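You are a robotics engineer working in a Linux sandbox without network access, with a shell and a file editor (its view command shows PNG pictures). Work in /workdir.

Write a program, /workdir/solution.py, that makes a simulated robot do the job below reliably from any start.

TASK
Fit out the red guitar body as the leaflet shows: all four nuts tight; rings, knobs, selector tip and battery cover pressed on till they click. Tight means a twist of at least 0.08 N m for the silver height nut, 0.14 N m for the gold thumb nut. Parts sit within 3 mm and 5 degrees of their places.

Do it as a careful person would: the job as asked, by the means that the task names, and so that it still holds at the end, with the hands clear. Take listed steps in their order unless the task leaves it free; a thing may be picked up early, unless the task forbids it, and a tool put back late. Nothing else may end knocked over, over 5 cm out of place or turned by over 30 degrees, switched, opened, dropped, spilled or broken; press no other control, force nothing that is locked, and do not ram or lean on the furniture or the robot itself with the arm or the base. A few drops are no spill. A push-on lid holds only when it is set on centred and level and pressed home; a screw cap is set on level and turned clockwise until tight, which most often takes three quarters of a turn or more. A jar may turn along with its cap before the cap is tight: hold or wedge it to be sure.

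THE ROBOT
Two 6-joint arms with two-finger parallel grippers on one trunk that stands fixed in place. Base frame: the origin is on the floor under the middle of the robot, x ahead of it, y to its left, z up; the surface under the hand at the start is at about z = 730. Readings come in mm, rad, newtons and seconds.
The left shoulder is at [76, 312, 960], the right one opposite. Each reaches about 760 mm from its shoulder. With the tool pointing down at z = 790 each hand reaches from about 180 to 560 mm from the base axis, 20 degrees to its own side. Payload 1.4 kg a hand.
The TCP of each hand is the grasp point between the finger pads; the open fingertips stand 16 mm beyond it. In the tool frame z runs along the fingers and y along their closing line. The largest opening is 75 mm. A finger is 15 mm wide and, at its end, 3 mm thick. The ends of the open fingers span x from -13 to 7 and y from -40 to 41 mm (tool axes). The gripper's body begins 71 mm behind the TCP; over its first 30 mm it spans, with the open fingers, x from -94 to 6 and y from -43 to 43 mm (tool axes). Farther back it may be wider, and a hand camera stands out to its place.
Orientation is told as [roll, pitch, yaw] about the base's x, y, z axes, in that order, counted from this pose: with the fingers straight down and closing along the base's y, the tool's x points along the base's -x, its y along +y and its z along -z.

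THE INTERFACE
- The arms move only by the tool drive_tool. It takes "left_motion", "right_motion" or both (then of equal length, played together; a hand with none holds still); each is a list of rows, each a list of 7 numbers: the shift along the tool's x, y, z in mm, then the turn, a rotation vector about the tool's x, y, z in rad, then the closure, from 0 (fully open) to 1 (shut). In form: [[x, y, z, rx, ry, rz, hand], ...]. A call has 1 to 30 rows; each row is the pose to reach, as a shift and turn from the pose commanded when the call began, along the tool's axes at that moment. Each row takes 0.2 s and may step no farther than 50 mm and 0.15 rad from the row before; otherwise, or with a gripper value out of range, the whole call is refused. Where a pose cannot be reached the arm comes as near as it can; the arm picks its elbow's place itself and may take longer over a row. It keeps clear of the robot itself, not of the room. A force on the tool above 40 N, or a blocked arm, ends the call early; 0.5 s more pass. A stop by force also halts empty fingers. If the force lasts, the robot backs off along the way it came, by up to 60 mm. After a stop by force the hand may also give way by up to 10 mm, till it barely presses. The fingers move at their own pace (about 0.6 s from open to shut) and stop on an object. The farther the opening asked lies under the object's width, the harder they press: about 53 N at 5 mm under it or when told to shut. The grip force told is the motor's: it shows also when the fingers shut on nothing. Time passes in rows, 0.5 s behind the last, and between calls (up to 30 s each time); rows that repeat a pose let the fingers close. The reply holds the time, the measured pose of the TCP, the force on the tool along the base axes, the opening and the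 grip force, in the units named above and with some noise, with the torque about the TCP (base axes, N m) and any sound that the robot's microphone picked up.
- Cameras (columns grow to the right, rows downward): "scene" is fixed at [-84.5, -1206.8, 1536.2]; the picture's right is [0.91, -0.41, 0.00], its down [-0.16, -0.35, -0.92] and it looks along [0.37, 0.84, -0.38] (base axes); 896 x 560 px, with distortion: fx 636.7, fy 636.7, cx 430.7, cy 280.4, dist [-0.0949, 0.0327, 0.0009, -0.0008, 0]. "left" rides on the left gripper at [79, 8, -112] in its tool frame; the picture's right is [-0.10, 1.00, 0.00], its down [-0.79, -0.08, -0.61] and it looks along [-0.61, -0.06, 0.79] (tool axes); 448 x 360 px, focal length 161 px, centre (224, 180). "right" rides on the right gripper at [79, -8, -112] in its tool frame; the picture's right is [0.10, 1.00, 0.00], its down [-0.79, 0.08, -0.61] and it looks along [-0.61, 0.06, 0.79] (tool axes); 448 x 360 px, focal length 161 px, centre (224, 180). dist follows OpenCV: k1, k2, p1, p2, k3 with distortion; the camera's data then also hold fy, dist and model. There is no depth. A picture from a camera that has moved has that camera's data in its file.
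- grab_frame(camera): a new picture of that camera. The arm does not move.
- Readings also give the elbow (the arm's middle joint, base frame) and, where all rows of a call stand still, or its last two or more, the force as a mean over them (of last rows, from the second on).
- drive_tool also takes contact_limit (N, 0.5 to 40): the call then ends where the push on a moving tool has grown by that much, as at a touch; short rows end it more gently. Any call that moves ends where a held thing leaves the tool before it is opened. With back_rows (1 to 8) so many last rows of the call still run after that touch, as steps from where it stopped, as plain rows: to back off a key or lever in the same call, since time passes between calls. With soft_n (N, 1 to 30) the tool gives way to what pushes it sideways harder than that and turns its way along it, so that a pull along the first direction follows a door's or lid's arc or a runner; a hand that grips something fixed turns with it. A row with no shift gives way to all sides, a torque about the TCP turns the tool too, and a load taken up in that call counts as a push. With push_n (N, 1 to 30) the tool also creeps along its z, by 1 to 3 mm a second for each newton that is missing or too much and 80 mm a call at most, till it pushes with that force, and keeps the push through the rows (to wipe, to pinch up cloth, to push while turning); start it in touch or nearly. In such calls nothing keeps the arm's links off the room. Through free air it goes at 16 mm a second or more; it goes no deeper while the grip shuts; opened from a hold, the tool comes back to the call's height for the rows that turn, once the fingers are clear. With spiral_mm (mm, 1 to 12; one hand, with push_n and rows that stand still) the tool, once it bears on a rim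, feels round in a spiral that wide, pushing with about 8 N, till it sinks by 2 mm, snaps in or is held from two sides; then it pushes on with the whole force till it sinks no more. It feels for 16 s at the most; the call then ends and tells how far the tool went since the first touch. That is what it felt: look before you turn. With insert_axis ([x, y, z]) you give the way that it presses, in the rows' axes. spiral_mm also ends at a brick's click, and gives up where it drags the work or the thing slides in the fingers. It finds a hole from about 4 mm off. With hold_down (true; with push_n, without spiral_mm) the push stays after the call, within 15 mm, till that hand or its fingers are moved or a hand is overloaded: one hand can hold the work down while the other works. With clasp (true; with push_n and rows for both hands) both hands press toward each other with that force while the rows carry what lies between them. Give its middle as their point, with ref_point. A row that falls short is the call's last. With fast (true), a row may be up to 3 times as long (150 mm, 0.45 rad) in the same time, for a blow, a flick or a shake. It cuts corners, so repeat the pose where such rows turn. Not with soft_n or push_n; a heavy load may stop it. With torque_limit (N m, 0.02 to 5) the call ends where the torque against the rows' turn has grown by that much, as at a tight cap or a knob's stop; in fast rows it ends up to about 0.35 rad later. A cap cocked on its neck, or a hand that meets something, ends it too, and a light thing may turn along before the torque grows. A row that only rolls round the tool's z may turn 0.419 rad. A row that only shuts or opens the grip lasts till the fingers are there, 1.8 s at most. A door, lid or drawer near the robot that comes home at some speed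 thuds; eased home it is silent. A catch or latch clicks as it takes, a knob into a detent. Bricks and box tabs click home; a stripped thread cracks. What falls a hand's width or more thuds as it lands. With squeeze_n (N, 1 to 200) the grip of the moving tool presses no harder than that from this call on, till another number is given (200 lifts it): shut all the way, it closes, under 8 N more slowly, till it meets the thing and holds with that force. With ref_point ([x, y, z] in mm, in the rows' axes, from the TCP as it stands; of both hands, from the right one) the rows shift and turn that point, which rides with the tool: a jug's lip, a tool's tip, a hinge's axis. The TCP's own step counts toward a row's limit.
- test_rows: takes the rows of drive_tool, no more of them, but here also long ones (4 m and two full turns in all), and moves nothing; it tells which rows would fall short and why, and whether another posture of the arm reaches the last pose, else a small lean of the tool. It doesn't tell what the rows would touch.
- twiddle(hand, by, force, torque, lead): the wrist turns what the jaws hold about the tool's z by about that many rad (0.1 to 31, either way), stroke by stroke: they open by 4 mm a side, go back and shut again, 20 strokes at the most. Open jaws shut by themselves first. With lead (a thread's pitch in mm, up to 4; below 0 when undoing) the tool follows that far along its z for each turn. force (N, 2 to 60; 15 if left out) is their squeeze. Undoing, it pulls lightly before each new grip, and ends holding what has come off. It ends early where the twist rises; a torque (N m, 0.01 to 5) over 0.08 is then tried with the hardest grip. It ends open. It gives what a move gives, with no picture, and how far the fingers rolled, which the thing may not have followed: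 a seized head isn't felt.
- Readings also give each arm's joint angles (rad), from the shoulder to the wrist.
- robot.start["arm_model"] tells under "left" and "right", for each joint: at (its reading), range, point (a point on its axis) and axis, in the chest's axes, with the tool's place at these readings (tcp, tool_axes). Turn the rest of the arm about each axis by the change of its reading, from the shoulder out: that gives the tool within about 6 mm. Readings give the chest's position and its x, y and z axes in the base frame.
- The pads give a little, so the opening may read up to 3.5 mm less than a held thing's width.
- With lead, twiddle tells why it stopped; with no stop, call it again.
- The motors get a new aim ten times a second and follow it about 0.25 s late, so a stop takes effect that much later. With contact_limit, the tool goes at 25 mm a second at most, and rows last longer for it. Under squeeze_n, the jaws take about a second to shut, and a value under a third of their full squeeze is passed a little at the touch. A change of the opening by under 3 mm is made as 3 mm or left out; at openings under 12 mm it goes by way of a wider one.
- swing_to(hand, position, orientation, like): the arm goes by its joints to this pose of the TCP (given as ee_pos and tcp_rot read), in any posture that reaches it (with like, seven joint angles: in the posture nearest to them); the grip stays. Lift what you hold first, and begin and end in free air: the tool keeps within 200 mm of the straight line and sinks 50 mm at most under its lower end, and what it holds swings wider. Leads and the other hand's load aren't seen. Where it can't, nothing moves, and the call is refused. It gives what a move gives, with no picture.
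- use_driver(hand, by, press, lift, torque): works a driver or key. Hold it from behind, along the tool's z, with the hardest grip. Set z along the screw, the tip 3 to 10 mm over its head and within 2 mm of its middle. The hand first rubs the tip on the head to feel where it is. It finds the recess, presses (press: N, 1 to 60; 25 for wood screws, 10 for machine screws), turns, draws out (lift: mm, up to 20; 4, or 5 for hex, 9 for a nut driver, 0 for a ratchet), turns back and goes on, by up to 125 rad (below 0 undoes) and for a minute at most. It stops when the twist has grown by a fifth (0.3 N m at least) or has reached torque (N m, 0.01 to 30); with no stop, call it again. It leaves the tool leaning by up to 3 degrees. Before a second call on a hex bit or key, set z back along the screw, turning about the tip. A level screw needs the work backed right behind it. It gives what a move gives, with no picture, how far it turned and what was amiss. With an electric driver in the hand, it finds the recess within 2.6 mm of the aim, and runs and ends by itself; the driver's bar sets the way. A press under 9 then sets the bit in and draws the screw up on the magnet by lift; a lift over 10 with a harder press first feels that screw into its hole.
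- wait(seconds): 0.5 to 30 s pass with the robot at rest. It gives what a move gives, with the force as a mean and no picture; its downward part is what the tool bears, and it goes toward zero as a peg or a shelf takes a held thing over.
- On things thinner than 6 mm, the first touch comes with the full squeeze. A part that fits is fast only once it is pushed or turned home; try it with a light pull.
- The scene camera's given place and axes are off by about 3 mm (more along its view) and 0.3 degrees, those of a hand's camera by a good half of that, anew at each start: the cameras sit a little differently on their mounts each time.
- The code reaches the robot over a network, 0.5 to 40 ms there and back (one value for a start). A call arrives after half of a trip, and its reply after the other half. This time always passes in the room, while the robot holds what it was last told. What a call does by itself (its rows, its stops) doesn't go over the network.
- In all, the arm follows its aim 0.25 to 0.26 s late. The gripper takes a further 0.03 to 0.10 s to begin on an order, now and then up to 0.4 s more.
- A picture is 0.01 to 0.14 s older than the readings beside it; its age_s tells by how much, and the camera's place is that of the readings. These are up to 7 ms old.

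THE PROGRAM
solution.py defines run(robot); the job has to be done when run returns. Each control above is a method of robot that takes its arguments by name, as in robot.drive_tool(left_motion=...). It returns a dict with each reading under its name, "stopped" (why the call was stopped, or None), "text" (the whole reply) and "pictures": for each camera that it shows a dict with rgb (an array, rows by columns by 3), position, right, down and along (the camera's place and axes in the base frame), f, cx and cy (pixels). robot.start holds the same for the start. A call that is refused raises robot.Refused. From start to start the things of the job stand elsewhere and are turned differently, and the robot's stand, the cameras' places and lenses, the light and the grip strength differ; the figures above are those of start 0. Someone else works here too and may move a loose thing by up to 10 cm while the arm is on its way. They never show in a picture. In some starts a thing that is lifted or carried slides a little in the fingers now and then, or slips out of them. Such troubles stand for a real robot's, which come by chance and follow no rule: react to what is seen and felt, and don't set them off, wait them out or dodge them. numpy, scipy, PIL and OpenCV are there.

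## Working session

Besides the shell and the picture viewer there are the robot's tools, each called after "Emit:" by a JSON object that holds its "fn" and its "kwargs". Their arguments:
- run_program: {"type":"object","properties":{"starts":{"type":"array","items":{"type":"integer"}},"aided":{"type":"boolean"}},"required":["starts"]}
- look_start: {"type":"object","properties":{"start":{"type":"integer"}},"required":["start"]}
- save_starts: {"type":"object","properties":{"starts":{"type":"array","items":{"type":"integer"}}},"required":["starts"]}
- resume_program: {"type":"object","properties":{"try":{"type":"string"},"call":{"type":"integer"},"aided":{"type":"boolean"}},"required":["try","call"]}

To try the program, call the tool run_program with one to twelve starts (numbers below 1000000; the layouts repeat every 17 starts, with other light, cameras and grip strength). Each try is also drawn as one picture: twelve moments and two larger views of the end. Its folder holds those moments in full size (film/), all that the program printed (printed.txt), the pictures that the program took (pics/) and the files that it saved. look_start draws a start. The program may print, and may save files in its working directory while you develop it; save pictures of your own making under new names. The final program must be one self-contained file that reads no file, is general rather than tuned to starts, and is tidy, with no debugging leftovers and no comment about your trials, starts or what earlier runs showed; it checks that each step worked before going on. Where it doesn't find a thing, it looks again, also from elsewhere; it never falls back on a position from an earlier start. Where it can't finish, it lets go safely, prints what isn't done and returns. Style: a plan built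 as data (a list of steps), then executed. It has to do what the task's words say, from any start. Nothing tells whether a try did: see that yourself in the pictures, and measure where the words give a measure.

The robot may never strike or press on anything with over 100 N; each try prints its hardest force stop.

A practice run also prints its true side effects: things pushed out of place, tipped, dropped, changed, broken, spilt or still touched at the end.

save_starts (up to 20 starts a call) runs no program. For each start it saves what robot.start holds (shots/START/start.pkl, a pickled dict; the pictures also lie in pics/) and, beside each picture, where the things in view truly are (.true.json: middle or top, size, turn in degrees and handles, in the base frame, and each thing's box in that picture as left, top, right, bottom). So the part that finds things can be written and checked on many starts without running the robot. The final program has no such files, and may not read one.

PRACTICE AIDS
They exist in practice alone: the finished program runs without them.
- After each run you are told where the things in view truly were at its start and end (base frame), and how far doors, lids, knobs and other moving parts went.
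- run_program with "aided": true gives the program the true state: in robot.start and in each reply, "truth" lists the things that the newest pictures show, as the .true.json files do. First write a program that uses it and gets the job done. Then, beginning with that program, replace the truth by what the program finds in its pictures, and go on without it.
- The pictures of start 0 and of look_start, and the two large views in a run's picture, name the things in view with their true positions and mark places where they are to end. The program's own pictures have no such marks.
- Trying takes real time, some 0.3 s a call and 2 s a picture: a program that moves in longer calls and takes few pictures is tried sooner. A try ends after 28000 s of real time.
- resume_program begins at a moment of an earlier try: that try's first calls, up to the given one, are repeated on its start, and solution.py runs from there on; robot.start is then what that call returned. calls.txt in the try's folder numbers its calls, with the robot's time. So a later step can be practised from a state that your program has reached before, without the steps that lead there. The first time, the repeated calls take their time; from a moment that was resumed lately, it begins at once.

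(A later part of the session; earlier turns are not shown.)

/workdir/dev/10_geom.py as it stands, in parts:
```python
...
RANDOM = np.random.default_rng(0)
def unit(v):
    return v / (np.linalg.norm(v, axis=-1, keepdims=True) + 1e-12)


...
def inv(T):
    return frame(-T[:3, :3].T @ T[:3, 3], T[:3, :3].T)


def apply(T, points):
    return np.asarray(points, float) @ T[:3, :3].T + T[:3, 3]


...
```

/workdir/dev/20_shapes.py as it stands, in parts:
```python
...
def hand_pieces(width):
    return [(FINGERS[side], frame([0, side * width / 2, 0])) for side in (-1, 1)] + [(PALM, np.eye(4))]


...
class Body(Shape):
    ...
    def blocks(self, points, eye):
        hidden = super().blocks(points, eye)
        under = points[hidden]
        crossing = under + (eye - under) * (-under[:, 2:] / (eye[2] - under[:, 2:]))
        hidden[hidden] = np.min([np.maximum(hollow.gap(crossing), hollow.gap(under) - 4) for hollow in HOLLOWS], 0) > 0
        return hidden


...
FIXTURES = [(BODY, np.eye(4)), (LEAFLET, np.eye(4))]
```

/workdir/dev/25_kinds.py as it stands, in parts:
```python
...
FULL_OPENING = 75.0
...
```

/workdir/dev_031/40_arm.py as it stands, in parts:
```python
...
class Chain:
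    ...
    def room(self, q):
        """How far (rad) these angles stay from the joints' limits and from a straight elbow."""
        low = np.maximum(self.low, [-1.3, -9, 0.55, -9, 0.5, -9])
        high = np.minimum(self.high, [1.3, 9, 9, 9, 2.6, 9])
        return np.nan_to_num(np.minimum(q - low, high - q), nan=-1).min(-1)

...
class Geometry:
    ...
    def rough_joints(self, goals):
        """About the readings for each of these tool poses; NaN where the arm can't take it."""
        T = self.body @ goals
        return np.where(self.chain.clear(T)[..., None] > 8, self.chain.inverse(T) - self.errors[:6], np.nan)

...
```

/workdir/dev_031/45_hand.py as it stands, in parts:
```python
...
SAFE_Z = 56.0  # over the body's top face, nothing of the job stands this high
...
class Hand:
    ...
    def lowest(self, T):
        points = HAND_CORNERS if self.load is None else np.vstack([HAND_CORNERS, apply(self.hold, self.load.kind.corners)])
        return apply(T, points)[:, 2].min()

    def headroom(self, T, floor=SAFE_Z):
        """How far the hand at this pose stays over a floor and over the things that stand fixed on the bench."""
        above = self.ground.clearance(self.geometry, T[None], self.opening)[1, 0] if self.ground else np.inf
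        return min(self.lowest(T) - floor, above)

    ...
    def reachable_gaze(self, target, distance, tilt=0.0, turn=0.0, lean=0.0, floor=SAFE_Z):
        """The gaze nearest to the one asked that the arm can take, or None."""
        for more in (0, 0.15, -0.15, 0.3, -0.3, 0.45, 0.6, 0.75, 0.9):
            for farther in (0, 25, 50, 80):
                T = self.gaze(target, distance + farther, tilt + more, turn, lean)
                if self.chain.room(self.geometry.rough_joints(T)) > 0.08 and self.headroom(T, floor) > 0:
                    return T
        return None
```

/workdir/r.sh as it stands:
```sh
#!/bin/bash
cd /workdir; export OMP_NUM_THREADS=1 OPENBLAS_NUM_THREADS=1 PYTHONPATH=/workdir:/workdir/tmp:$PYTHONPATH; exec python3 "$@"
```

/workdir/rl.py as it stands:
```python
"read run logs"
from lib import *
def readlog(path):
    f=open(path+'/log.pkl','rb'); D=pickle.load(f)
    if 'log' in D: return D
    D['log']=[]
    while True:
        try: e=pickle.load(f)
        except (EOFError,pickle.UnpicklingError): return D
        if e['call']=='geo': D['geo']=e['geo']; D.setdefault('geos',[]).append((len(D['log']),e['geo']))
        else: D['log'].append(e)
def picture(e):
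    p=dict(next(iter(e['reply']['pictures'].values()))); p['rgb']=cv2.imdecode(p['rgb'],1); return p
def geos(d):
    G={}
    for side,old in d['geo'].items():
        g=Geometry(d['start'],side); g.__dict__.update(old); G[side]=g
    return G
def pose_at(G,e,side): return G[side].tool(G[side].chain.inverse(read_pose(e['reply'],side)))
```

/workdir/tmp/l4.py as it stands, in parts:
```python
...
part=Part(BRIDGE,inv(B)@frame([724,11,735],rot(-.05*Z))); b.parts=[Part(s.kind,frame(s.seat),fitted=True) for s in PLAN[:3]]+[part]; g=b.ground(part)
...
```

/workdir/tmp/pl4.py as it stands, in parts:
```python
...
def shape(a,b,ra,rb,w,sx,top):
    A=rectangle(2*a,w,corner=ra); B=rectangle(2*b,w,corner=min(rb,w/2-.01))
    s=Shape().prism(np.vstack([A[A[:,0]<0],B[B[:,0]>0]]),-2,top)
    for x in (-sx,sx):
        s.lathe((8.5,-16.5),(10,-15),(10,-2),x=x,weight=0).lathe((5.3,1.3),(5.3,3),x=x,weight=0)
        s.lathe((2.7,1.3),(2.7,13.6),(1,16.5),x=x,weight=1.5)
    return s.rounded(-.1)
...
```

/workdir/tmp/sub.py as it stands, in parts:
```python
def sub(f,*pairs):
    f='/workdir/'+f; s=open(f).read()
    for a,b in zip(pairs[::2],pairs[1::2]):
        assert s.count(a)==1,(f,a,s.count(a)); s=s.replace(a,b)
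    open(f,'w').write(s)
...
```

```bash
cd /workdir; cat tmp/sec.sh; cat tmp/ov.py
```

```text
#!/bin/bash
# sec.sh RUN from to [width]
awk "/^$2/{f=1} /^$3/{if(f&&n)exit} f{n++;print}" /workdir/runs/$1/say.txt | sed 's/stopped in //; s/(\(left\|right\) hand): the //; s/ by the amount//; s/; the commanded pose is now the measured one//; s/  */ /g; s/\[ /[/g' | cut -c1-${4:-150}
"overview of a run: per step duration, dabs, picks, troubles"
import sys,glob,re
for d in sorted(glob.glob(f'/workdir/runs/{sys.argv[1]}_start*'),key=lambda s:int(s.split('start')[1])):
    L=open(d+'/say.txt').read().split('\n'); out=[]; cur=None; n=int(d.split('start')[1])
    for l in L:
        m=re.match(r'^(\S.*) t (\d+) call (\d+) real (\d+)',l)
        if m:
            if cur: out.append('%s %d%s%s%s%s'%(cur['k'],int(m[2])-cur['t'],' p%d'%cur['p'] if cur['p']!=1 else '',' d%d'%cur['d'] if cur['d']>2 else '',' k%d'%cur['k2'] if cur['k2'] else '',cur['x']))
            cur=dict(k=m[1].split()[-1][:3],t=int(m[2]),p=0,d=0,k2=0,x=''); real=m[4]
        elif cur:
            cur['p']+=l.startswith('  width'); cur['d']+=l.startswith('  dab'); cur['k2']+=l.startswith('  poke')
            for key,s in(('  TROUBLE','T'),('  FAILED','!!'),('  BUG','BUG'),('  searching','S'),('  slide','Z'),('  lost','X')):
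                if l.startswith(key): cur['x']+=s
    print(n,'L%d'%(n%17),'real',real,'|','; '.join(out))
```

```bash
cd /workdir && python3 tmp/ov.py 031; tmp/sec.sh 031_start140 "bridge" "thumb" 170 | head -70; cat tmp/l4.py
```

```text
137 L1 real 2403 | nut 619; nut 452; tai 64; bri 77; nut 580 d8; nut 504 p2; pic 68; pic 70; rin 145 p2; rin 499 p2TTT; bat 116 p2; sel 51; pla 93; cov 86; tip 147 p3; kno 62; kno 70
138 L2 real 1947 | nut 522; nut 412; tai 61; bri 50; nut 556 p2; nut 445 p2; pic 66; pic 98; rin 141 p2; rin 60; bat 124 p2; sel 60; pla 119 p2; cov 130 p2; tip 109 p2; kno 120 p2; kno 109 d4
139 L3 real 2114 | nut 437; nut 405; tai 71; bri 63; nut 494; nut 663 p5 d5T; pic 78; pic 139 p2; rin 116 p2; rin 64; bat 146 p2; sel 90; pla 323 p5T; cov 151 p2; tip 111 p2; kno 122 d5; kno 64
140 L4 real 3137 | nut 678 d8; nut 513T; tai 65; bri 2108 p0SSSSTSSSSSSSTSSSSSSSSSSSTSSSSTSSSST!!; nut 573; nut 491 d3; pic 75; pic 150 p2; rin 70; rin 137 p2; bat 83; sel 54; pla 606 p0ZZZTZZTZZZZTZZZTT!!; cov 172 p2 d3; tip 103 p2; kno 0 p0; kno 10 p0
143 L7 real 2615 | nut 582 d6; nut 437; tai 95Z; bri 65; nut 518; nut 458 p2; pic 129 p2; pic 85; rin 126 p2; rin 69; bat 130 p2; sel 62; pla 185 p2; cov 132 p2; tip 96 p2; kno 323 p3 d11T; kno 743 p2STSSSTS
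144 L8 real 3054 | nut 654 p2T; nut 2110 p2TTTTT!!; tai 90 p2TX; bri 62; nut 497; nut 489 p5TTZTZZTZT!!; pic 60; pic 168 p2; rin 140 p2; rin 69; bat 136 p2; sel 65; pla 139 p2; cov 145 p2; tip 97 p2; kno 132 p2; kno 131 p2
145 L9 real 2561 | nut 395; nut 370; tai 54; bri 60; nut 432; nut 1229 p5 d5T; pic 54; pic 64; rin 126 p2; rin 73; bat 134 p2; sel 109 p2T; pla 129 p2; cov 121 p2; tip 113 p2; kno 147 p2; kno 534 p2 d25T
146 L10 real 2202 | nut 627 p2; nut 535 p2; tai 69; bri 48; nut 614; nut 486; pic 72; pic 135 p2; rin 147 p2; rin 128 p2; bat 53; sel 56; pla 150 p2; cov 121 p2; tip 142 p2 d3; kno 116 p2; kno 77
149 L13 real 1781 | nut 399; nut 358; tai 51; bri 39; nut 411; nut 408 p2TX; pic 54; pic 58; rin 105; rin 46; bat 112 p2; sel 53; pla 62; cov 114 p2; tip 484 p3ZZZZTZZZZ; kno 95; kno 95 d3
150 L14 real 2187 | nut 632 p2 d5; nut 433; tai 69; bri 95 d3; nut 418; nut 500 p3 d3; pic 58; pic 118 p2TX; rin 81; rin 134 p2; bat 270 p3TTX; sel 76; pla 64; cov 78; tip 101 p2; kno 65; kno 132 d5
151 L15 real 1691 | nut 440; nut 409; tai 66; bri 61; nut 465; nut 415; pic 82; pic 146 p3TX; rin 91 p2; rin 54; bat 123 p2; sel 57; pla 67; cov 121 p2; tip 101 p2; kno 73; kno 62
152 L16 real 1786 | nut 495 d5; nut 403; tai 63; bri 74; nut 450 d3; nut 433; pic 69; pic 136 p2; rin 116 p2; rin 113 p2; bat 48; sel 99 p2; pla 113 d4; cov 68; tip 127 p3; kno 69; kno 62
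bridge t 1387 call 663 real 846 cpu 59
 seen [-0.0] [0.18] [-23.6 137.8 -31. ] T180 
 seen [0.01] [0.17] [-52.7 154. -43. ] T0 err [14.9 -3.9 0. ] trueT 0
 seen [-0.2] [0.07] [-20.9 144.6 -29. ] T90 
 seen [0.0] [0.18] [-21.9 138.1 -31. ] T0 
 searching for the bridge
 searching for the bridge
 seen [-0.01] [0.18] [-11.8 131.8 -31. ] T0 err [55.9 -26.1 12. ] trueT 0
 seen [0.04] [0.23] [6.7 138.1 -29. ] T90 err [74.3 -19.8 14. ] trueT 0
 seen [0.01] [0.15] [-23.3 135.2 -31. ] T0 err [44.3 -22.7 12. ] trueT 0
 seen [0.01] [0.22] [-10. 132.9 -31. ] T0 err [57.6 -25. 12. ] trueT 0
 searching for the bridge
 searching for the bridge
 TROUBLE no way was found to take the bridge | 
 searching for the bridge
 searching for the bridge
 seen [0.0] [0.15] [-22.1 134.7 -31. ] T0 err [45.5 -23.2 12. ] trueT 0
 seen [0.01] [0.19] [-47.1 155.2 -43. ] T0 err [20.5 -2.7 0. ] trueT 0
 searching for the bridge
 searching for the bridge
 searching for the bridge
 seen [0.01] [0.2] [-23.5 139.3 -31. ] T0 err [44.1 -18.6 12. ] trueT 0
 seen [-0.01] [0.21] [-59.7 151.3 -41. ] T90 err [7.9 -6.6 2. ] trueT 0
 seen [-0.03] [0.22] [-21. 144.4 -31. ] T0 err [46.6 -13.5 12. ] trueT 0
 seen [-0.02] [0.19] [-28.1 141.7 -31. ] T180 err [39.6 -16.2 12. ] trueT 0
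 searching for the bridge
 searching for the bridge
 seen [0.02] [0.18] [-53.7 154.2 -43. ] T0 err [13.9 -3.7 0. ] trueT 0
 TROUBLE no way was found to take the bridge | 
 searching for the bridge
 searching for the bridge
 seen [-0.0] [0.08] [-6.6 150.4 -41. ] T90 err [61.1 -7.5 2. ] trueT 0
 seen [0.05] [0.17] [-5.5 141.9 -31. ] T0 err [62.1 -16. 12. ] trueT 0
 seen [0.01] [0.2] [-4.9 136.3 -29. ] T90 err [62.7 -21.6 14. ] trueT 0
 seen [0.05] [0.27] [-6.6 135.6 -29. ] T90 err [61.1 -22.3 14. ] trueT 0
 searching for the bridge
 searching for the bridge
 searching for the bridge
 searching for the bridge
 searching for the bridge
 searching for the bridge
 searching for the bridge
 searching for the bridge
 searching for the bridge
 seen [-0.13] [0.04] [-12.6 147. -31. ] T0 err [55. -10.9 12. ] trueT 0
 TROUBLE no way was found to take the bridge | 
 seen [0.01] [0.25] [-25.1 135.6 -29. ] T90 err [42.6 -22.3 14. ] trueT 0
 seen [-0.02] [0.08] [-55.7 150.4 -41. ] T90 err [11.9 -7.5 2. ] trueT 0
 seen [-0.02] [0.2] [-13.7 151.1 -31. ] T0 err [53.9 -6.8 12. ] trueT 0
 searching for the bridge
 searching for the bridge
 seen [-0.04] [0.2] [-31.8 141.3 -31. ] T0 err [35.8 -16.6 12. ] trueT 0
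 seen [0.01] [0.24] [-52.3 155.7 -43. ] T180 err [15.4 -2.2 0. ] trueT 0
 searching for the bridge
 searching for the bridge
 seen [0.01] [0.2] [-48.1 153.7 -43. ] T0 err [19.6 -4.2 0. ] trueT 0
 seen [0.02] [0.22] [-8.6 144.5 -29. ] T90 err [59.1 -13.4 14. ] trueT 0
 TROUBLE no way was found to take the bridge | 
 seen [0.01] [0.17] [-5.7 125.9 -29. ] T90 err [62. -32. 14.] trueT 0
 seen [0.02] [0.21] [-10.4 136.4 -31. ] T0 err [57.2 -21.5 12. ] trueT 0
 searching for the bridge
 searching for the bridge
 seen [0.03] [0.22] [13.3 138.6 -29. ] T90 err [81. -19.3 14. ] trueT 0
 seen [0.04] [0.26] [-3.3 135.9 -29. ] T90 err [64.4 -22. 14. ] trueT 0
 searching for the bridge
 searching for the bridge
 seen [0.01] [0.15] [-27.3 135.5 -31. ] T180 err [40.4 -22.4 12. ] trueT 0
 seen [0.01] [0.2] [-10.9 133.4 -31. ] T0 err [56.7 -24.5 12. ] trueT 0
 seen [-0.0] [0.17] [10.8 136.1 -29. ] T90 err [78.5 -21.8 14. ] trueT 0
 TROUBLE no way was found to take the bridge | 
from rl import *
class R: pass
r=R(); r.start=pickle.load(open('/workdir/shots/4/start.pkl','rb')); b=Bench(r)
B=frame([567,-58,778],rot(-np.pi/2*Z))@frame([-1.35,-.9,0])
for h in b.hands: h.geometry.reset(B)
part=Part(BRIDGE,inv(B)@frame([724,11,735],rot(-.05*Z))); b.parts=[Part(s.kind,frame(s.seat),fitted=True) for s in PLAN[:3]]+[part]; g=b.ground(part)
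print(part.place)
tips = np.array([[-7.5, 0, 16], [0, 0, 16], [7, 0, 16]])
if __name__=='__main__':
  Rs=Rotation.random(150000,random_state=1).as_matrix(); Rs=Rs[Rs[:,2,2]<-.2]
  for h in b.hands:
    for y in (-42,-30,-15,0,15,30,42):
        point=apply(part.pose,[0,y,5]); tip=tips[(Rs[:,2]@tips.T+[.5,0,.5]).argmin(1)]
        T=np.tile(np.eye(4),(len(Rs),1,1)); T[:,:3,:3]=Rs; T[:,:3,3]=point+Z-(Rs@tip[...,None])[...,0]
        c=pose_costs(h,g,T,0.,room=0,cant_limit=.99)[0]; i=c.argmin()
        print(h.side,y,point.round(),np.isfinite(c).sum(),c.min().round(1),'z',T[i,:3,2],'y',T[i,:3,1],'q',h.geometry.rough_joints(T[i]))
```

```bash
cd /workdir && cat tmp/pv.py; cat rl.py; ./r.sh tmp/pv.py 031_start140 'bridge' -68 158 -43 90 24
```

```text
"pv.py RUN 'step-regex' x y z radius [n] : crops of the pictures of a step round a spot -> tmp/a.png"
from rl import *
import re
def views(run,pat,upto=None):
    d=readlog('/workdir/runs/'+run); G=geos(d); snaps=d['geos']; pose={}; width={}; on=False; out=[]
    for at,e in enumerate(d['log']):
        if e.get('tag')=='say' and not e['text'].startswith(' '): on=bool(re.match(pat,e['text']))
        for side in G:
            if 'reply' in e and side+'_width' in e['reply']: width[side]=e['reply'][side+'_width']; pose[side]=read_pose(e['reply'],side)
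        if on and e['call']=='grab_frame':
            side=e['args']['camera']; g=G[side]; g.__dict__.update(next((s for s in snaps if s[0]>at),snaps[-1])[1][side])
            q=g.chain.inverse(pose[side]); T=g.tool(q)
            v=View(picture(e),T@g.mount,[(sh,T@l) for sh,l in hand_pieces(width[side])]); v.tool=T; v.n=e['n']; v.e=e; v.g=g; v.q=q; v.side=side; out.append(v)
    return out
if __name__=='__main__':
    p=np.array(sys.argv[3:6],float); r=float(sys.argv[6]); n=int(sys.argv[7]) if len(sys.argv)>7 else 12; ims=[]
    for v in views(sys.argv[1],sys.argv[2]):
        if np.linalg.norm(v.eye-p)<260 and v.shows(p[None],5)[0] and len(ims)<n:
            im=cv2.resize(v.rgb[...,::-1],None,fx=4,fy=4,interpolation=cv2.INTER_CUBIC); c=cut(im,v,p,r*v.f/v.project(p)[1],4,240); cv2.putText(c,str(v.n),(2,12),0,.45,(0,255,255),1); ims.append(c)
    montage(ims,6,'tmp/a.png')
"read run logs"
from lib import *
def readlog(path):
    f=open(path+'/log.pkl','rb'); D=pickle.load(f)
    if 'log' in D: return D
    D['log']=[]
    while True:
        try: e=pickle.load(f)
        except (EOFError,pickle.UnpicklingError): return D
        if e['call']=='geo': D['geo']=e['geo']; D.setdefault('geos',[]).append((len(D['log']),e['geo']))
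        else: D['log'].append(e)
def picture(e):
    p=dict(next(iter(e['reply']['pictures'].values()))); p['rgb']=cv2.imdecode(p['rgb'],1); return p
def geos(d):
    G={}
    for side,old in d['geo'].items():
        g=Geometry(d['start'],side); g.__dict__.update(old); G[side]=g
    return G
def pose_at(G,e,side): return G[side].tool(G[side].chain.inverse(read_pose(e['reply'],side)))
```

View /workdir/tmp/a.png

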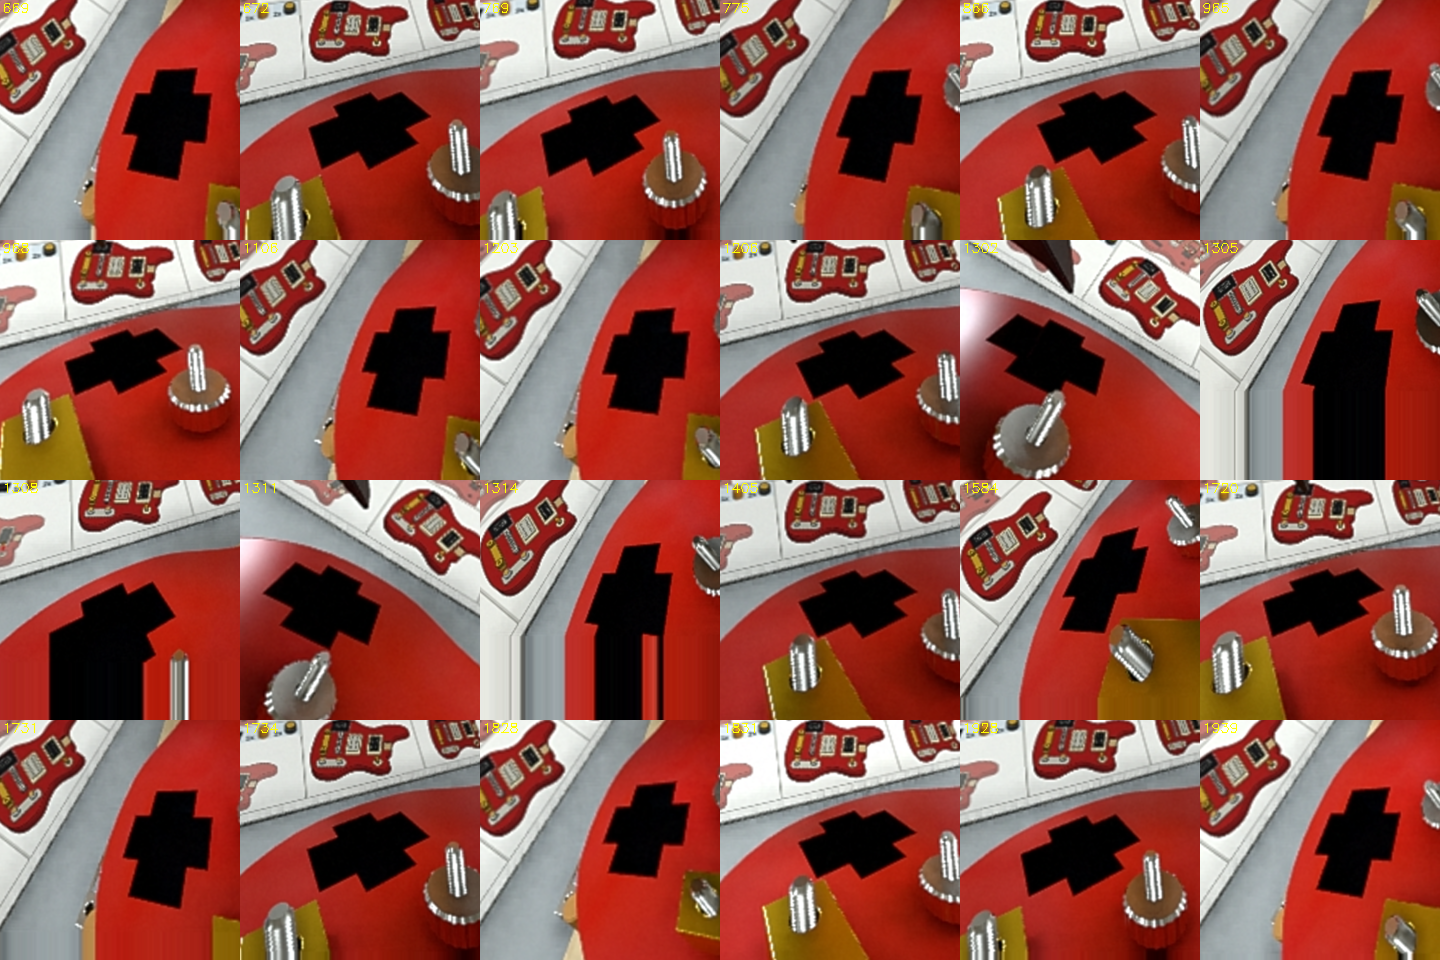

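```bash
cd /workdir && cat > tmp/j1.py <<'EOF'
from sub import *
sub('dev/45_hand.py','''                if self.chain.room(self.geometry.rough_joints(T)) > 0.08 and self.headroom(T, floor) > 0:
                    return T
        return None
''','''                if self.chain.room(self.geometry.rough_joints(T)) > 0.08 and self.headroom(T, floor) > 0:
                    return T
        return None

    def sees(self, T, points):
        """Whether the camera at this tool pose sees these points past the body and the open fingers."""
        eye = apply(T, self.geometry.mount[:3, 3])
        screens = FIXTURES + [(shape, T @ local) for shape, local in hand_pieces(FULL_OPENING)]
        return not any(shape.blocks(apply(inv(pose), points), apply(inv(pose), eye)).any() for shape, pose in screens)

    def peek(self, target, n=150000):
        """A tool pose, turned in any way, from which the camera sees a spot and its surroundings from near by; or None."""
        R, mount = Rotation.from_quat(RANDOM.normal(size=(n, 4))).as_matrix(), self.geometry.mount
        rays = np.c_[RANDOM.uniform(-0.8, 0.8, (n, 2)), np.ones(n)]
        sights = RANDOM.uniform(150, 300, (n, 1)) * unit(rays)
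        T = np.tile(np.eye(4), (n, 1, 1))
        T[:, :3, :3], T[:, :3, 3] = R, target - (R @ apply(mount, sights)[..., None])[..., 0]
        usable = (R[:, 2, 2] < -0.2) & (T[:, 2, 3] > SAFE_Z / 2) & (self.chain.room(self.geometry.rough_joints(T)) > 0.08)
        order = np.argsort(np.linalg.norm(sights, axis=1) * np.linalg.norm(rays, axis=1) ** 0.5)
        spots = target + np.array([0 * X, 25 * X, -25 * X])
        return next((T[i] for i in order[usable[order]][:2000] if self.sees(T[i], spots) and self.headroom(T[i], 20) > 0), None)
''')
EOF
./r.sh tmp/j1.py; cat > tmp/l4f.py <<'EOF'
from l4 import *
for tgt in [part.place, part.place+3*Z, np.array([-70,160,-40.]), np.array([130,150,-40.]),np.array([-150,158,-43.]),np.array([-250,158,-43.]),np.array([-22,138,-31.])]:
  for h in b.hands:
    h.ground=b.bare
    g0=h.reachable_gaze(tgt,175,0,.8,floor=tgt[2]+45)
    print(tgt,h.side,'std',None if g0 is None else h.sees(g0,tgt[None]+5*Z))
    for k in range(2):
        t=time.time(); T=h.peek(tgt+5*Z)
        if T is None: print('   none %.1fs'%(time.time()-t)); continue
        e=apply(T,h.geometry.mount[:3,3]); print('   d %.0f'%np.linalg.norm(e-tgt),'eye',e.round(),'tcp',T[:3,3].round(),'z',T[:3,2],'y',T[:3,1],'low %.0f'%h.lowest(T),'%.1fs'%(time.time()-t))
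EOF
./r.sh tmp/l4f.py
```

```text
[-67.65 157.9  -43.  ]
[-67.65 157.9  -43.  ] left std False
   d 167 eye [-186.  126.   71.] tcp [-51. 151.  72.] z [ 0.73  0.55 -0.4 ] y [-0.21  0.74  0.64] low 21 0.3s
   d 178 eye [ 2. 56. 85.] tcp [-64. 175.  66.] z [ 0.11  0.97 -0.22] y [ 0.02 -0.22 -0.98] low 23 0.2s
[-67.65 157.9  -43.  ] right std True
   d 183 eye [-130.   50.   91.] tcp [-46. 157.  69.] z [ 0.05  0.95 -0.31] y [-0.05  0.31  0.95] low 25 0.2s
   d 185 eye [30. 54. 76.] tcp [-75. 142.  61.] z [-0.3   0.85 -0.44] y [-0.41 -0.53 -0.74] low 21 0.2s
[-67.65 157.9  -40.  ] left std False
   d 164 eye [-168.  130.   86.] tcp [-32. 133.  65.] z [ 0.75  0.49 -0.45] y [0.05 0.63 0.77] low 24 0.2s
   d 176 eye [-1. 64. 93.] tcp [-68. 180.  64.] z [ 0.1   0.95 -0.29] y [ 0.01 -0.3  -0.96] low 21 0.2s
[-67.65 157.9  -40.  ] right std True
   d 180 eye [-106.   72.  114.] tcp [-29. 177.  67.] z [-0.02  0.87 -0.5 ] y [-0.05  0.5   0.86] low 24 0.2s
   d 173 eye [ 50. 173.  86.] tcp [-77. 123.  65.] z [-0.94  0.23 -0.25] y [ 0.19 -0.25 -0.95] low 22 0.2s
[-70. 160. -40.] left std False
   d 183 eye [-170.   66.   81.] tcp [-62. 150.  67.] z [ 0.32  0.86 -0.4 ] y [-0.36  0.5   0.79] low 26 0.2s
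   d 168 eye [-20.  75.  96.] tcp [-86. 191.  63.] z [ 0.11  0.92 -0.37] y [-0.06 -0.36 -0.93] low 20 0.2s
[-70. 160. -40.] right std True
   d 179 eye [22. 73. 87.] tcp [-92. 150.  79.] z [-0.37  0.88 -0.29] y [-0.29 -0.41 -0.87] low 33 0.2s
   d 180 eye [ 39. 137. 101.] tcp [-94. 139.  67.] z [-0.74  0.57 -0.36] y [ 0.18 -0.35 -0.92] low 23 0.2s
[130. 150. -40.] left std None
   d 242 eye [114. -28. 123.] tcp [98. 99. 72.] z [ 0.48  0.82 -0.32] y [ 0.09 -0.41 -0.91] low 29 0.2s
   d 219 eye [127.   1. 120.] tcp [ 58. 114.  85.] z [ 0.08  0.92 -0.39] y [-0.05 -0.38 -0.92] low 42 0.2s
[130. 150. -40.] right std True
   d 155 eye [162.  36.  60.] tcp [101. 158.  46.] z [-0.15  0.77 -0.62] y [-0.87 -0.4  -0.28] low 20 0.2s
   d 157 eye [53. 69. 71.] tcp [171. 139.  64.] z [ 0.42  0.86 -0.28] y [-0.09  0.35  0.93] low 20 0.2s
[-150.  158.  -43.] left std True
   d 166 eye [-146.   49.   82.] tcp [-171.  183.   66.] z [ 0.36  0.86 -0.37] y [-0.35 -0.24 -0.9 ] low 22 0.2s
   d 165 eye [-244.   89.   73.] tcp [-125.  155.   57.] z [ 0.5   0.67 -0.55] y [-0.4   0.74  0.54] low 22 0.2s
[-150.  158.  -43.] right std False
   d 199 eye [-149.   30.  109.] tcp [-94. 150.  71.] z [-0.2   0.93 -0.32] y [0.04 0.34 0.94] low 28 0.2s
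   d 175 eye [-199.   43.   80.] tcp [-108.  145.   68.] z [ 0.13  0.96 -0.26] y [-0.1   0.27  0.96] low 25 0.2s
[-250.  158.  -43.] left std True
   d 163 eye [-279.   41.   67.] tcp [-253.  176.   68.] z [-0.16  0.86 -0.48] y [-0.87  0.1   0.48] low 23 0.2s
   d 158 eye [-161.   78.   60.] tcp [-265.  167.   62.] z [-0.4   0.8  -0.45] y [-0.45 -0.6  -0.66] low 20 0.2s
[-250.  158.  -43.] right std None
   d 240 eye [-98.  88. 129.] tcp [-220.   76.   67.] z [-0.8   0.5  -0.33] y [ 0.4   0.05 -0.91] low 23 0.2s
   d 223 eye [-102.  100.  113.] tcp [-230.   70.   73.] z [-0.86  0.38 -0.33] y [ 0.28 -0.18 -0.94] low 30 0.2s
[-22. 138. -31.] left std False
   d 154 eye [18. 36. 77.] tcp [-50. 156.  67.] z [ 0.02  0.92 -0.4 ] y [-0.39 -0.36 -0.85] low 24 0.2s
   d 156 eye [30. 36. 75.] tcp [-51. 146.  68.] z [-0.11  0.91 -0.39] y [-0.38 -0.4  -0.83] low 26 0.2s
[-22. 138. -31.] right std True
   d 168 eye [80. 89. 94.] tcp [-40. 155.  74.] z [-0.44  0.76 -0.47] y [-0.28 -0.62 -0.73] low 33 0.3s
   d 161 eye [77. 70. 76.] tcp [-43. 135.  60.] z [-0.49  0.68 -0.54] y [-0.39 -0.73 -0.56] low 25 0.2s
```

```bash
cd /workdir && cat > tmp/j2.py <<'EOF'
from sub import *
sub('dev/45_hand.py','self.headroom(T[i], 20) > 0','self.headroom(T[i], 10) > 30')
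sub('dev/45_hand.py','(T[:, 2, 3] > SAFE_Z / 2)','(T[:, 2, 3] > SAFE_Z)')
EOF
./r.sh tmp/j2.py; ./r.sh tmp/l4f.py | head -32
```

```text
[-67.65 157.9  -43.  ]
[-67.65 157.9  -43.  ] left std False
   d 198 eye [-199.  116.   98.] tcp [-67. 153.  85.] z [ 0.62  0.7  -0.35] y [-0.12  0.53  0.84] low 43 0.3s
   d 197 eye [-68.  33. 109.] tcp [-108.  163.   88.] z [ 0.28  0.9  -0.34] y [-0.24 -0.28 -0.93] low 44 0.3s
[-67.65 157.9  -43.  ] right std True
   d 201 eye [ 79. 142.  94.] tcp [-58. 131.  89.] z [-0.85  0.43 -0.31] y [ 0.02 -0.56 -0.83] low 41 0.2s
   d 207 eye [ 56. 167. 123.] tcp [-75. 142.  89.] z [-0.87  0.42 -0.26] y [ 0.21 -0.16 -0.96] low 46 0.2s
[-67.65 157.9  -40.  ] left std False
   d 211 eye [-195.   62.   99.] tcp [-95. 156.  95.] z [ 0.23  0.94 -0.26] y [-0.34  0.33  0.88] low 45 0.2s
   d 193 eye [20. 57. 99.] tcp [-85. 145.  90.] z [-0.32  0.85 -0.42] y [-0.28 -0.51 -0.82] low 47 0.2s
[-67.65 157.9  -40.  ] right std True
   d 202 eye [47. 58. 94.] tcp [-62. 142.  93.] z [-0.36  0.87 -0.33] y [-0.43 -0.47 -0.77] low 41 0.2s
   d 215 eye [-99.  40. 137.] tcp [-35. 151.  87.] z [-0.13  0.86 -0.49] y [-0.04  0.49  0.87] low 44 0.2s
[-70. 160. -40.] left std False
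   d 199 eye [-189.  150.  119.] tcp [-55. 145.  89.] z [ 0.79  0.54 -0.3 ] y [0.17 0.28 0.94] low 45 0.2s
   d 190 eye [-197.  133.   98.] tcp [-61. 114.  88.] z [ 0.86  0.4  -0.32] y [0.07 0.51 0.86] low 45 0.2s
[-70. 160. -40.] right std True
   d 195 eye [-139.   69.  118.] tcp [-32. 150.  89.] z [ 0.29  0.83 -0.47] y [-0.08  0.51  0.85] low 45 0.2s
   d 216 eye [-123.   26.  121.] tcp [-68. 147.  84.] z [-0.17  0.87 -0.46] y [-0.21  0.43  0.88] low 41 0.2s
[130. 150. -40.] left std None
   d 259 eye [-57. 148. 139.] tcp [ 70. 106. 106.] z [ 0.93  0.3  -0.23] y [0.22 0.07 0.97] low 63 0.2s
   d 219 eye [127.   1. 120.] tcp [ 58. 114.  85.] z [ 0.08  0.92 -0.39] y [-0.05 -0.38 -0.92] low 42 0.2s
[130. 150. -40.] right std True
   d 183 eye [217.  32.  69.] tcp [206. 169.  61.] z [ 0.04  0.78 -0.62] y [-0.99 -0.03 -0.1 ] low 41 0.2s
   d 186 eye [252.  78.  80.] tcp [136. 152.  69.] z [-0.53  0.59 -0.6 ] y [-0.54 -0.79 -0.29] low 42 0.2s
[-150.  158.  -43.] left std True
   d 187 eye [-185.   24.   82.] tcp [-167.  160.   85.] z [ 0.56  0.76 -0.34] y [-0.55  0.03 -0.84] low 42 0.2s
   d 199 eye [-145.   15.   95.] tcp [-146.  151.   78.] z [ 0.32  0.76 -0.57] y [-0.77 -0.14 -0.62] low 41 0.2s
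[-150.  158.  -43.] right std False
   d 200 eye [-201.   31.  103.] tcp [-113.  136.   88.] z [ 0.08  0.96 -0.25] y [-0.05  0.26  0.96] low 44 0.2s
   d 225 eye [-3. 64. 98.] tcp [-119.  137.  100.] z [-0.46  0.82 -0.35] y [-0.42 -0.55 -0.72] low 47 0.2s
[-250.  158.  -43.] left std True
```

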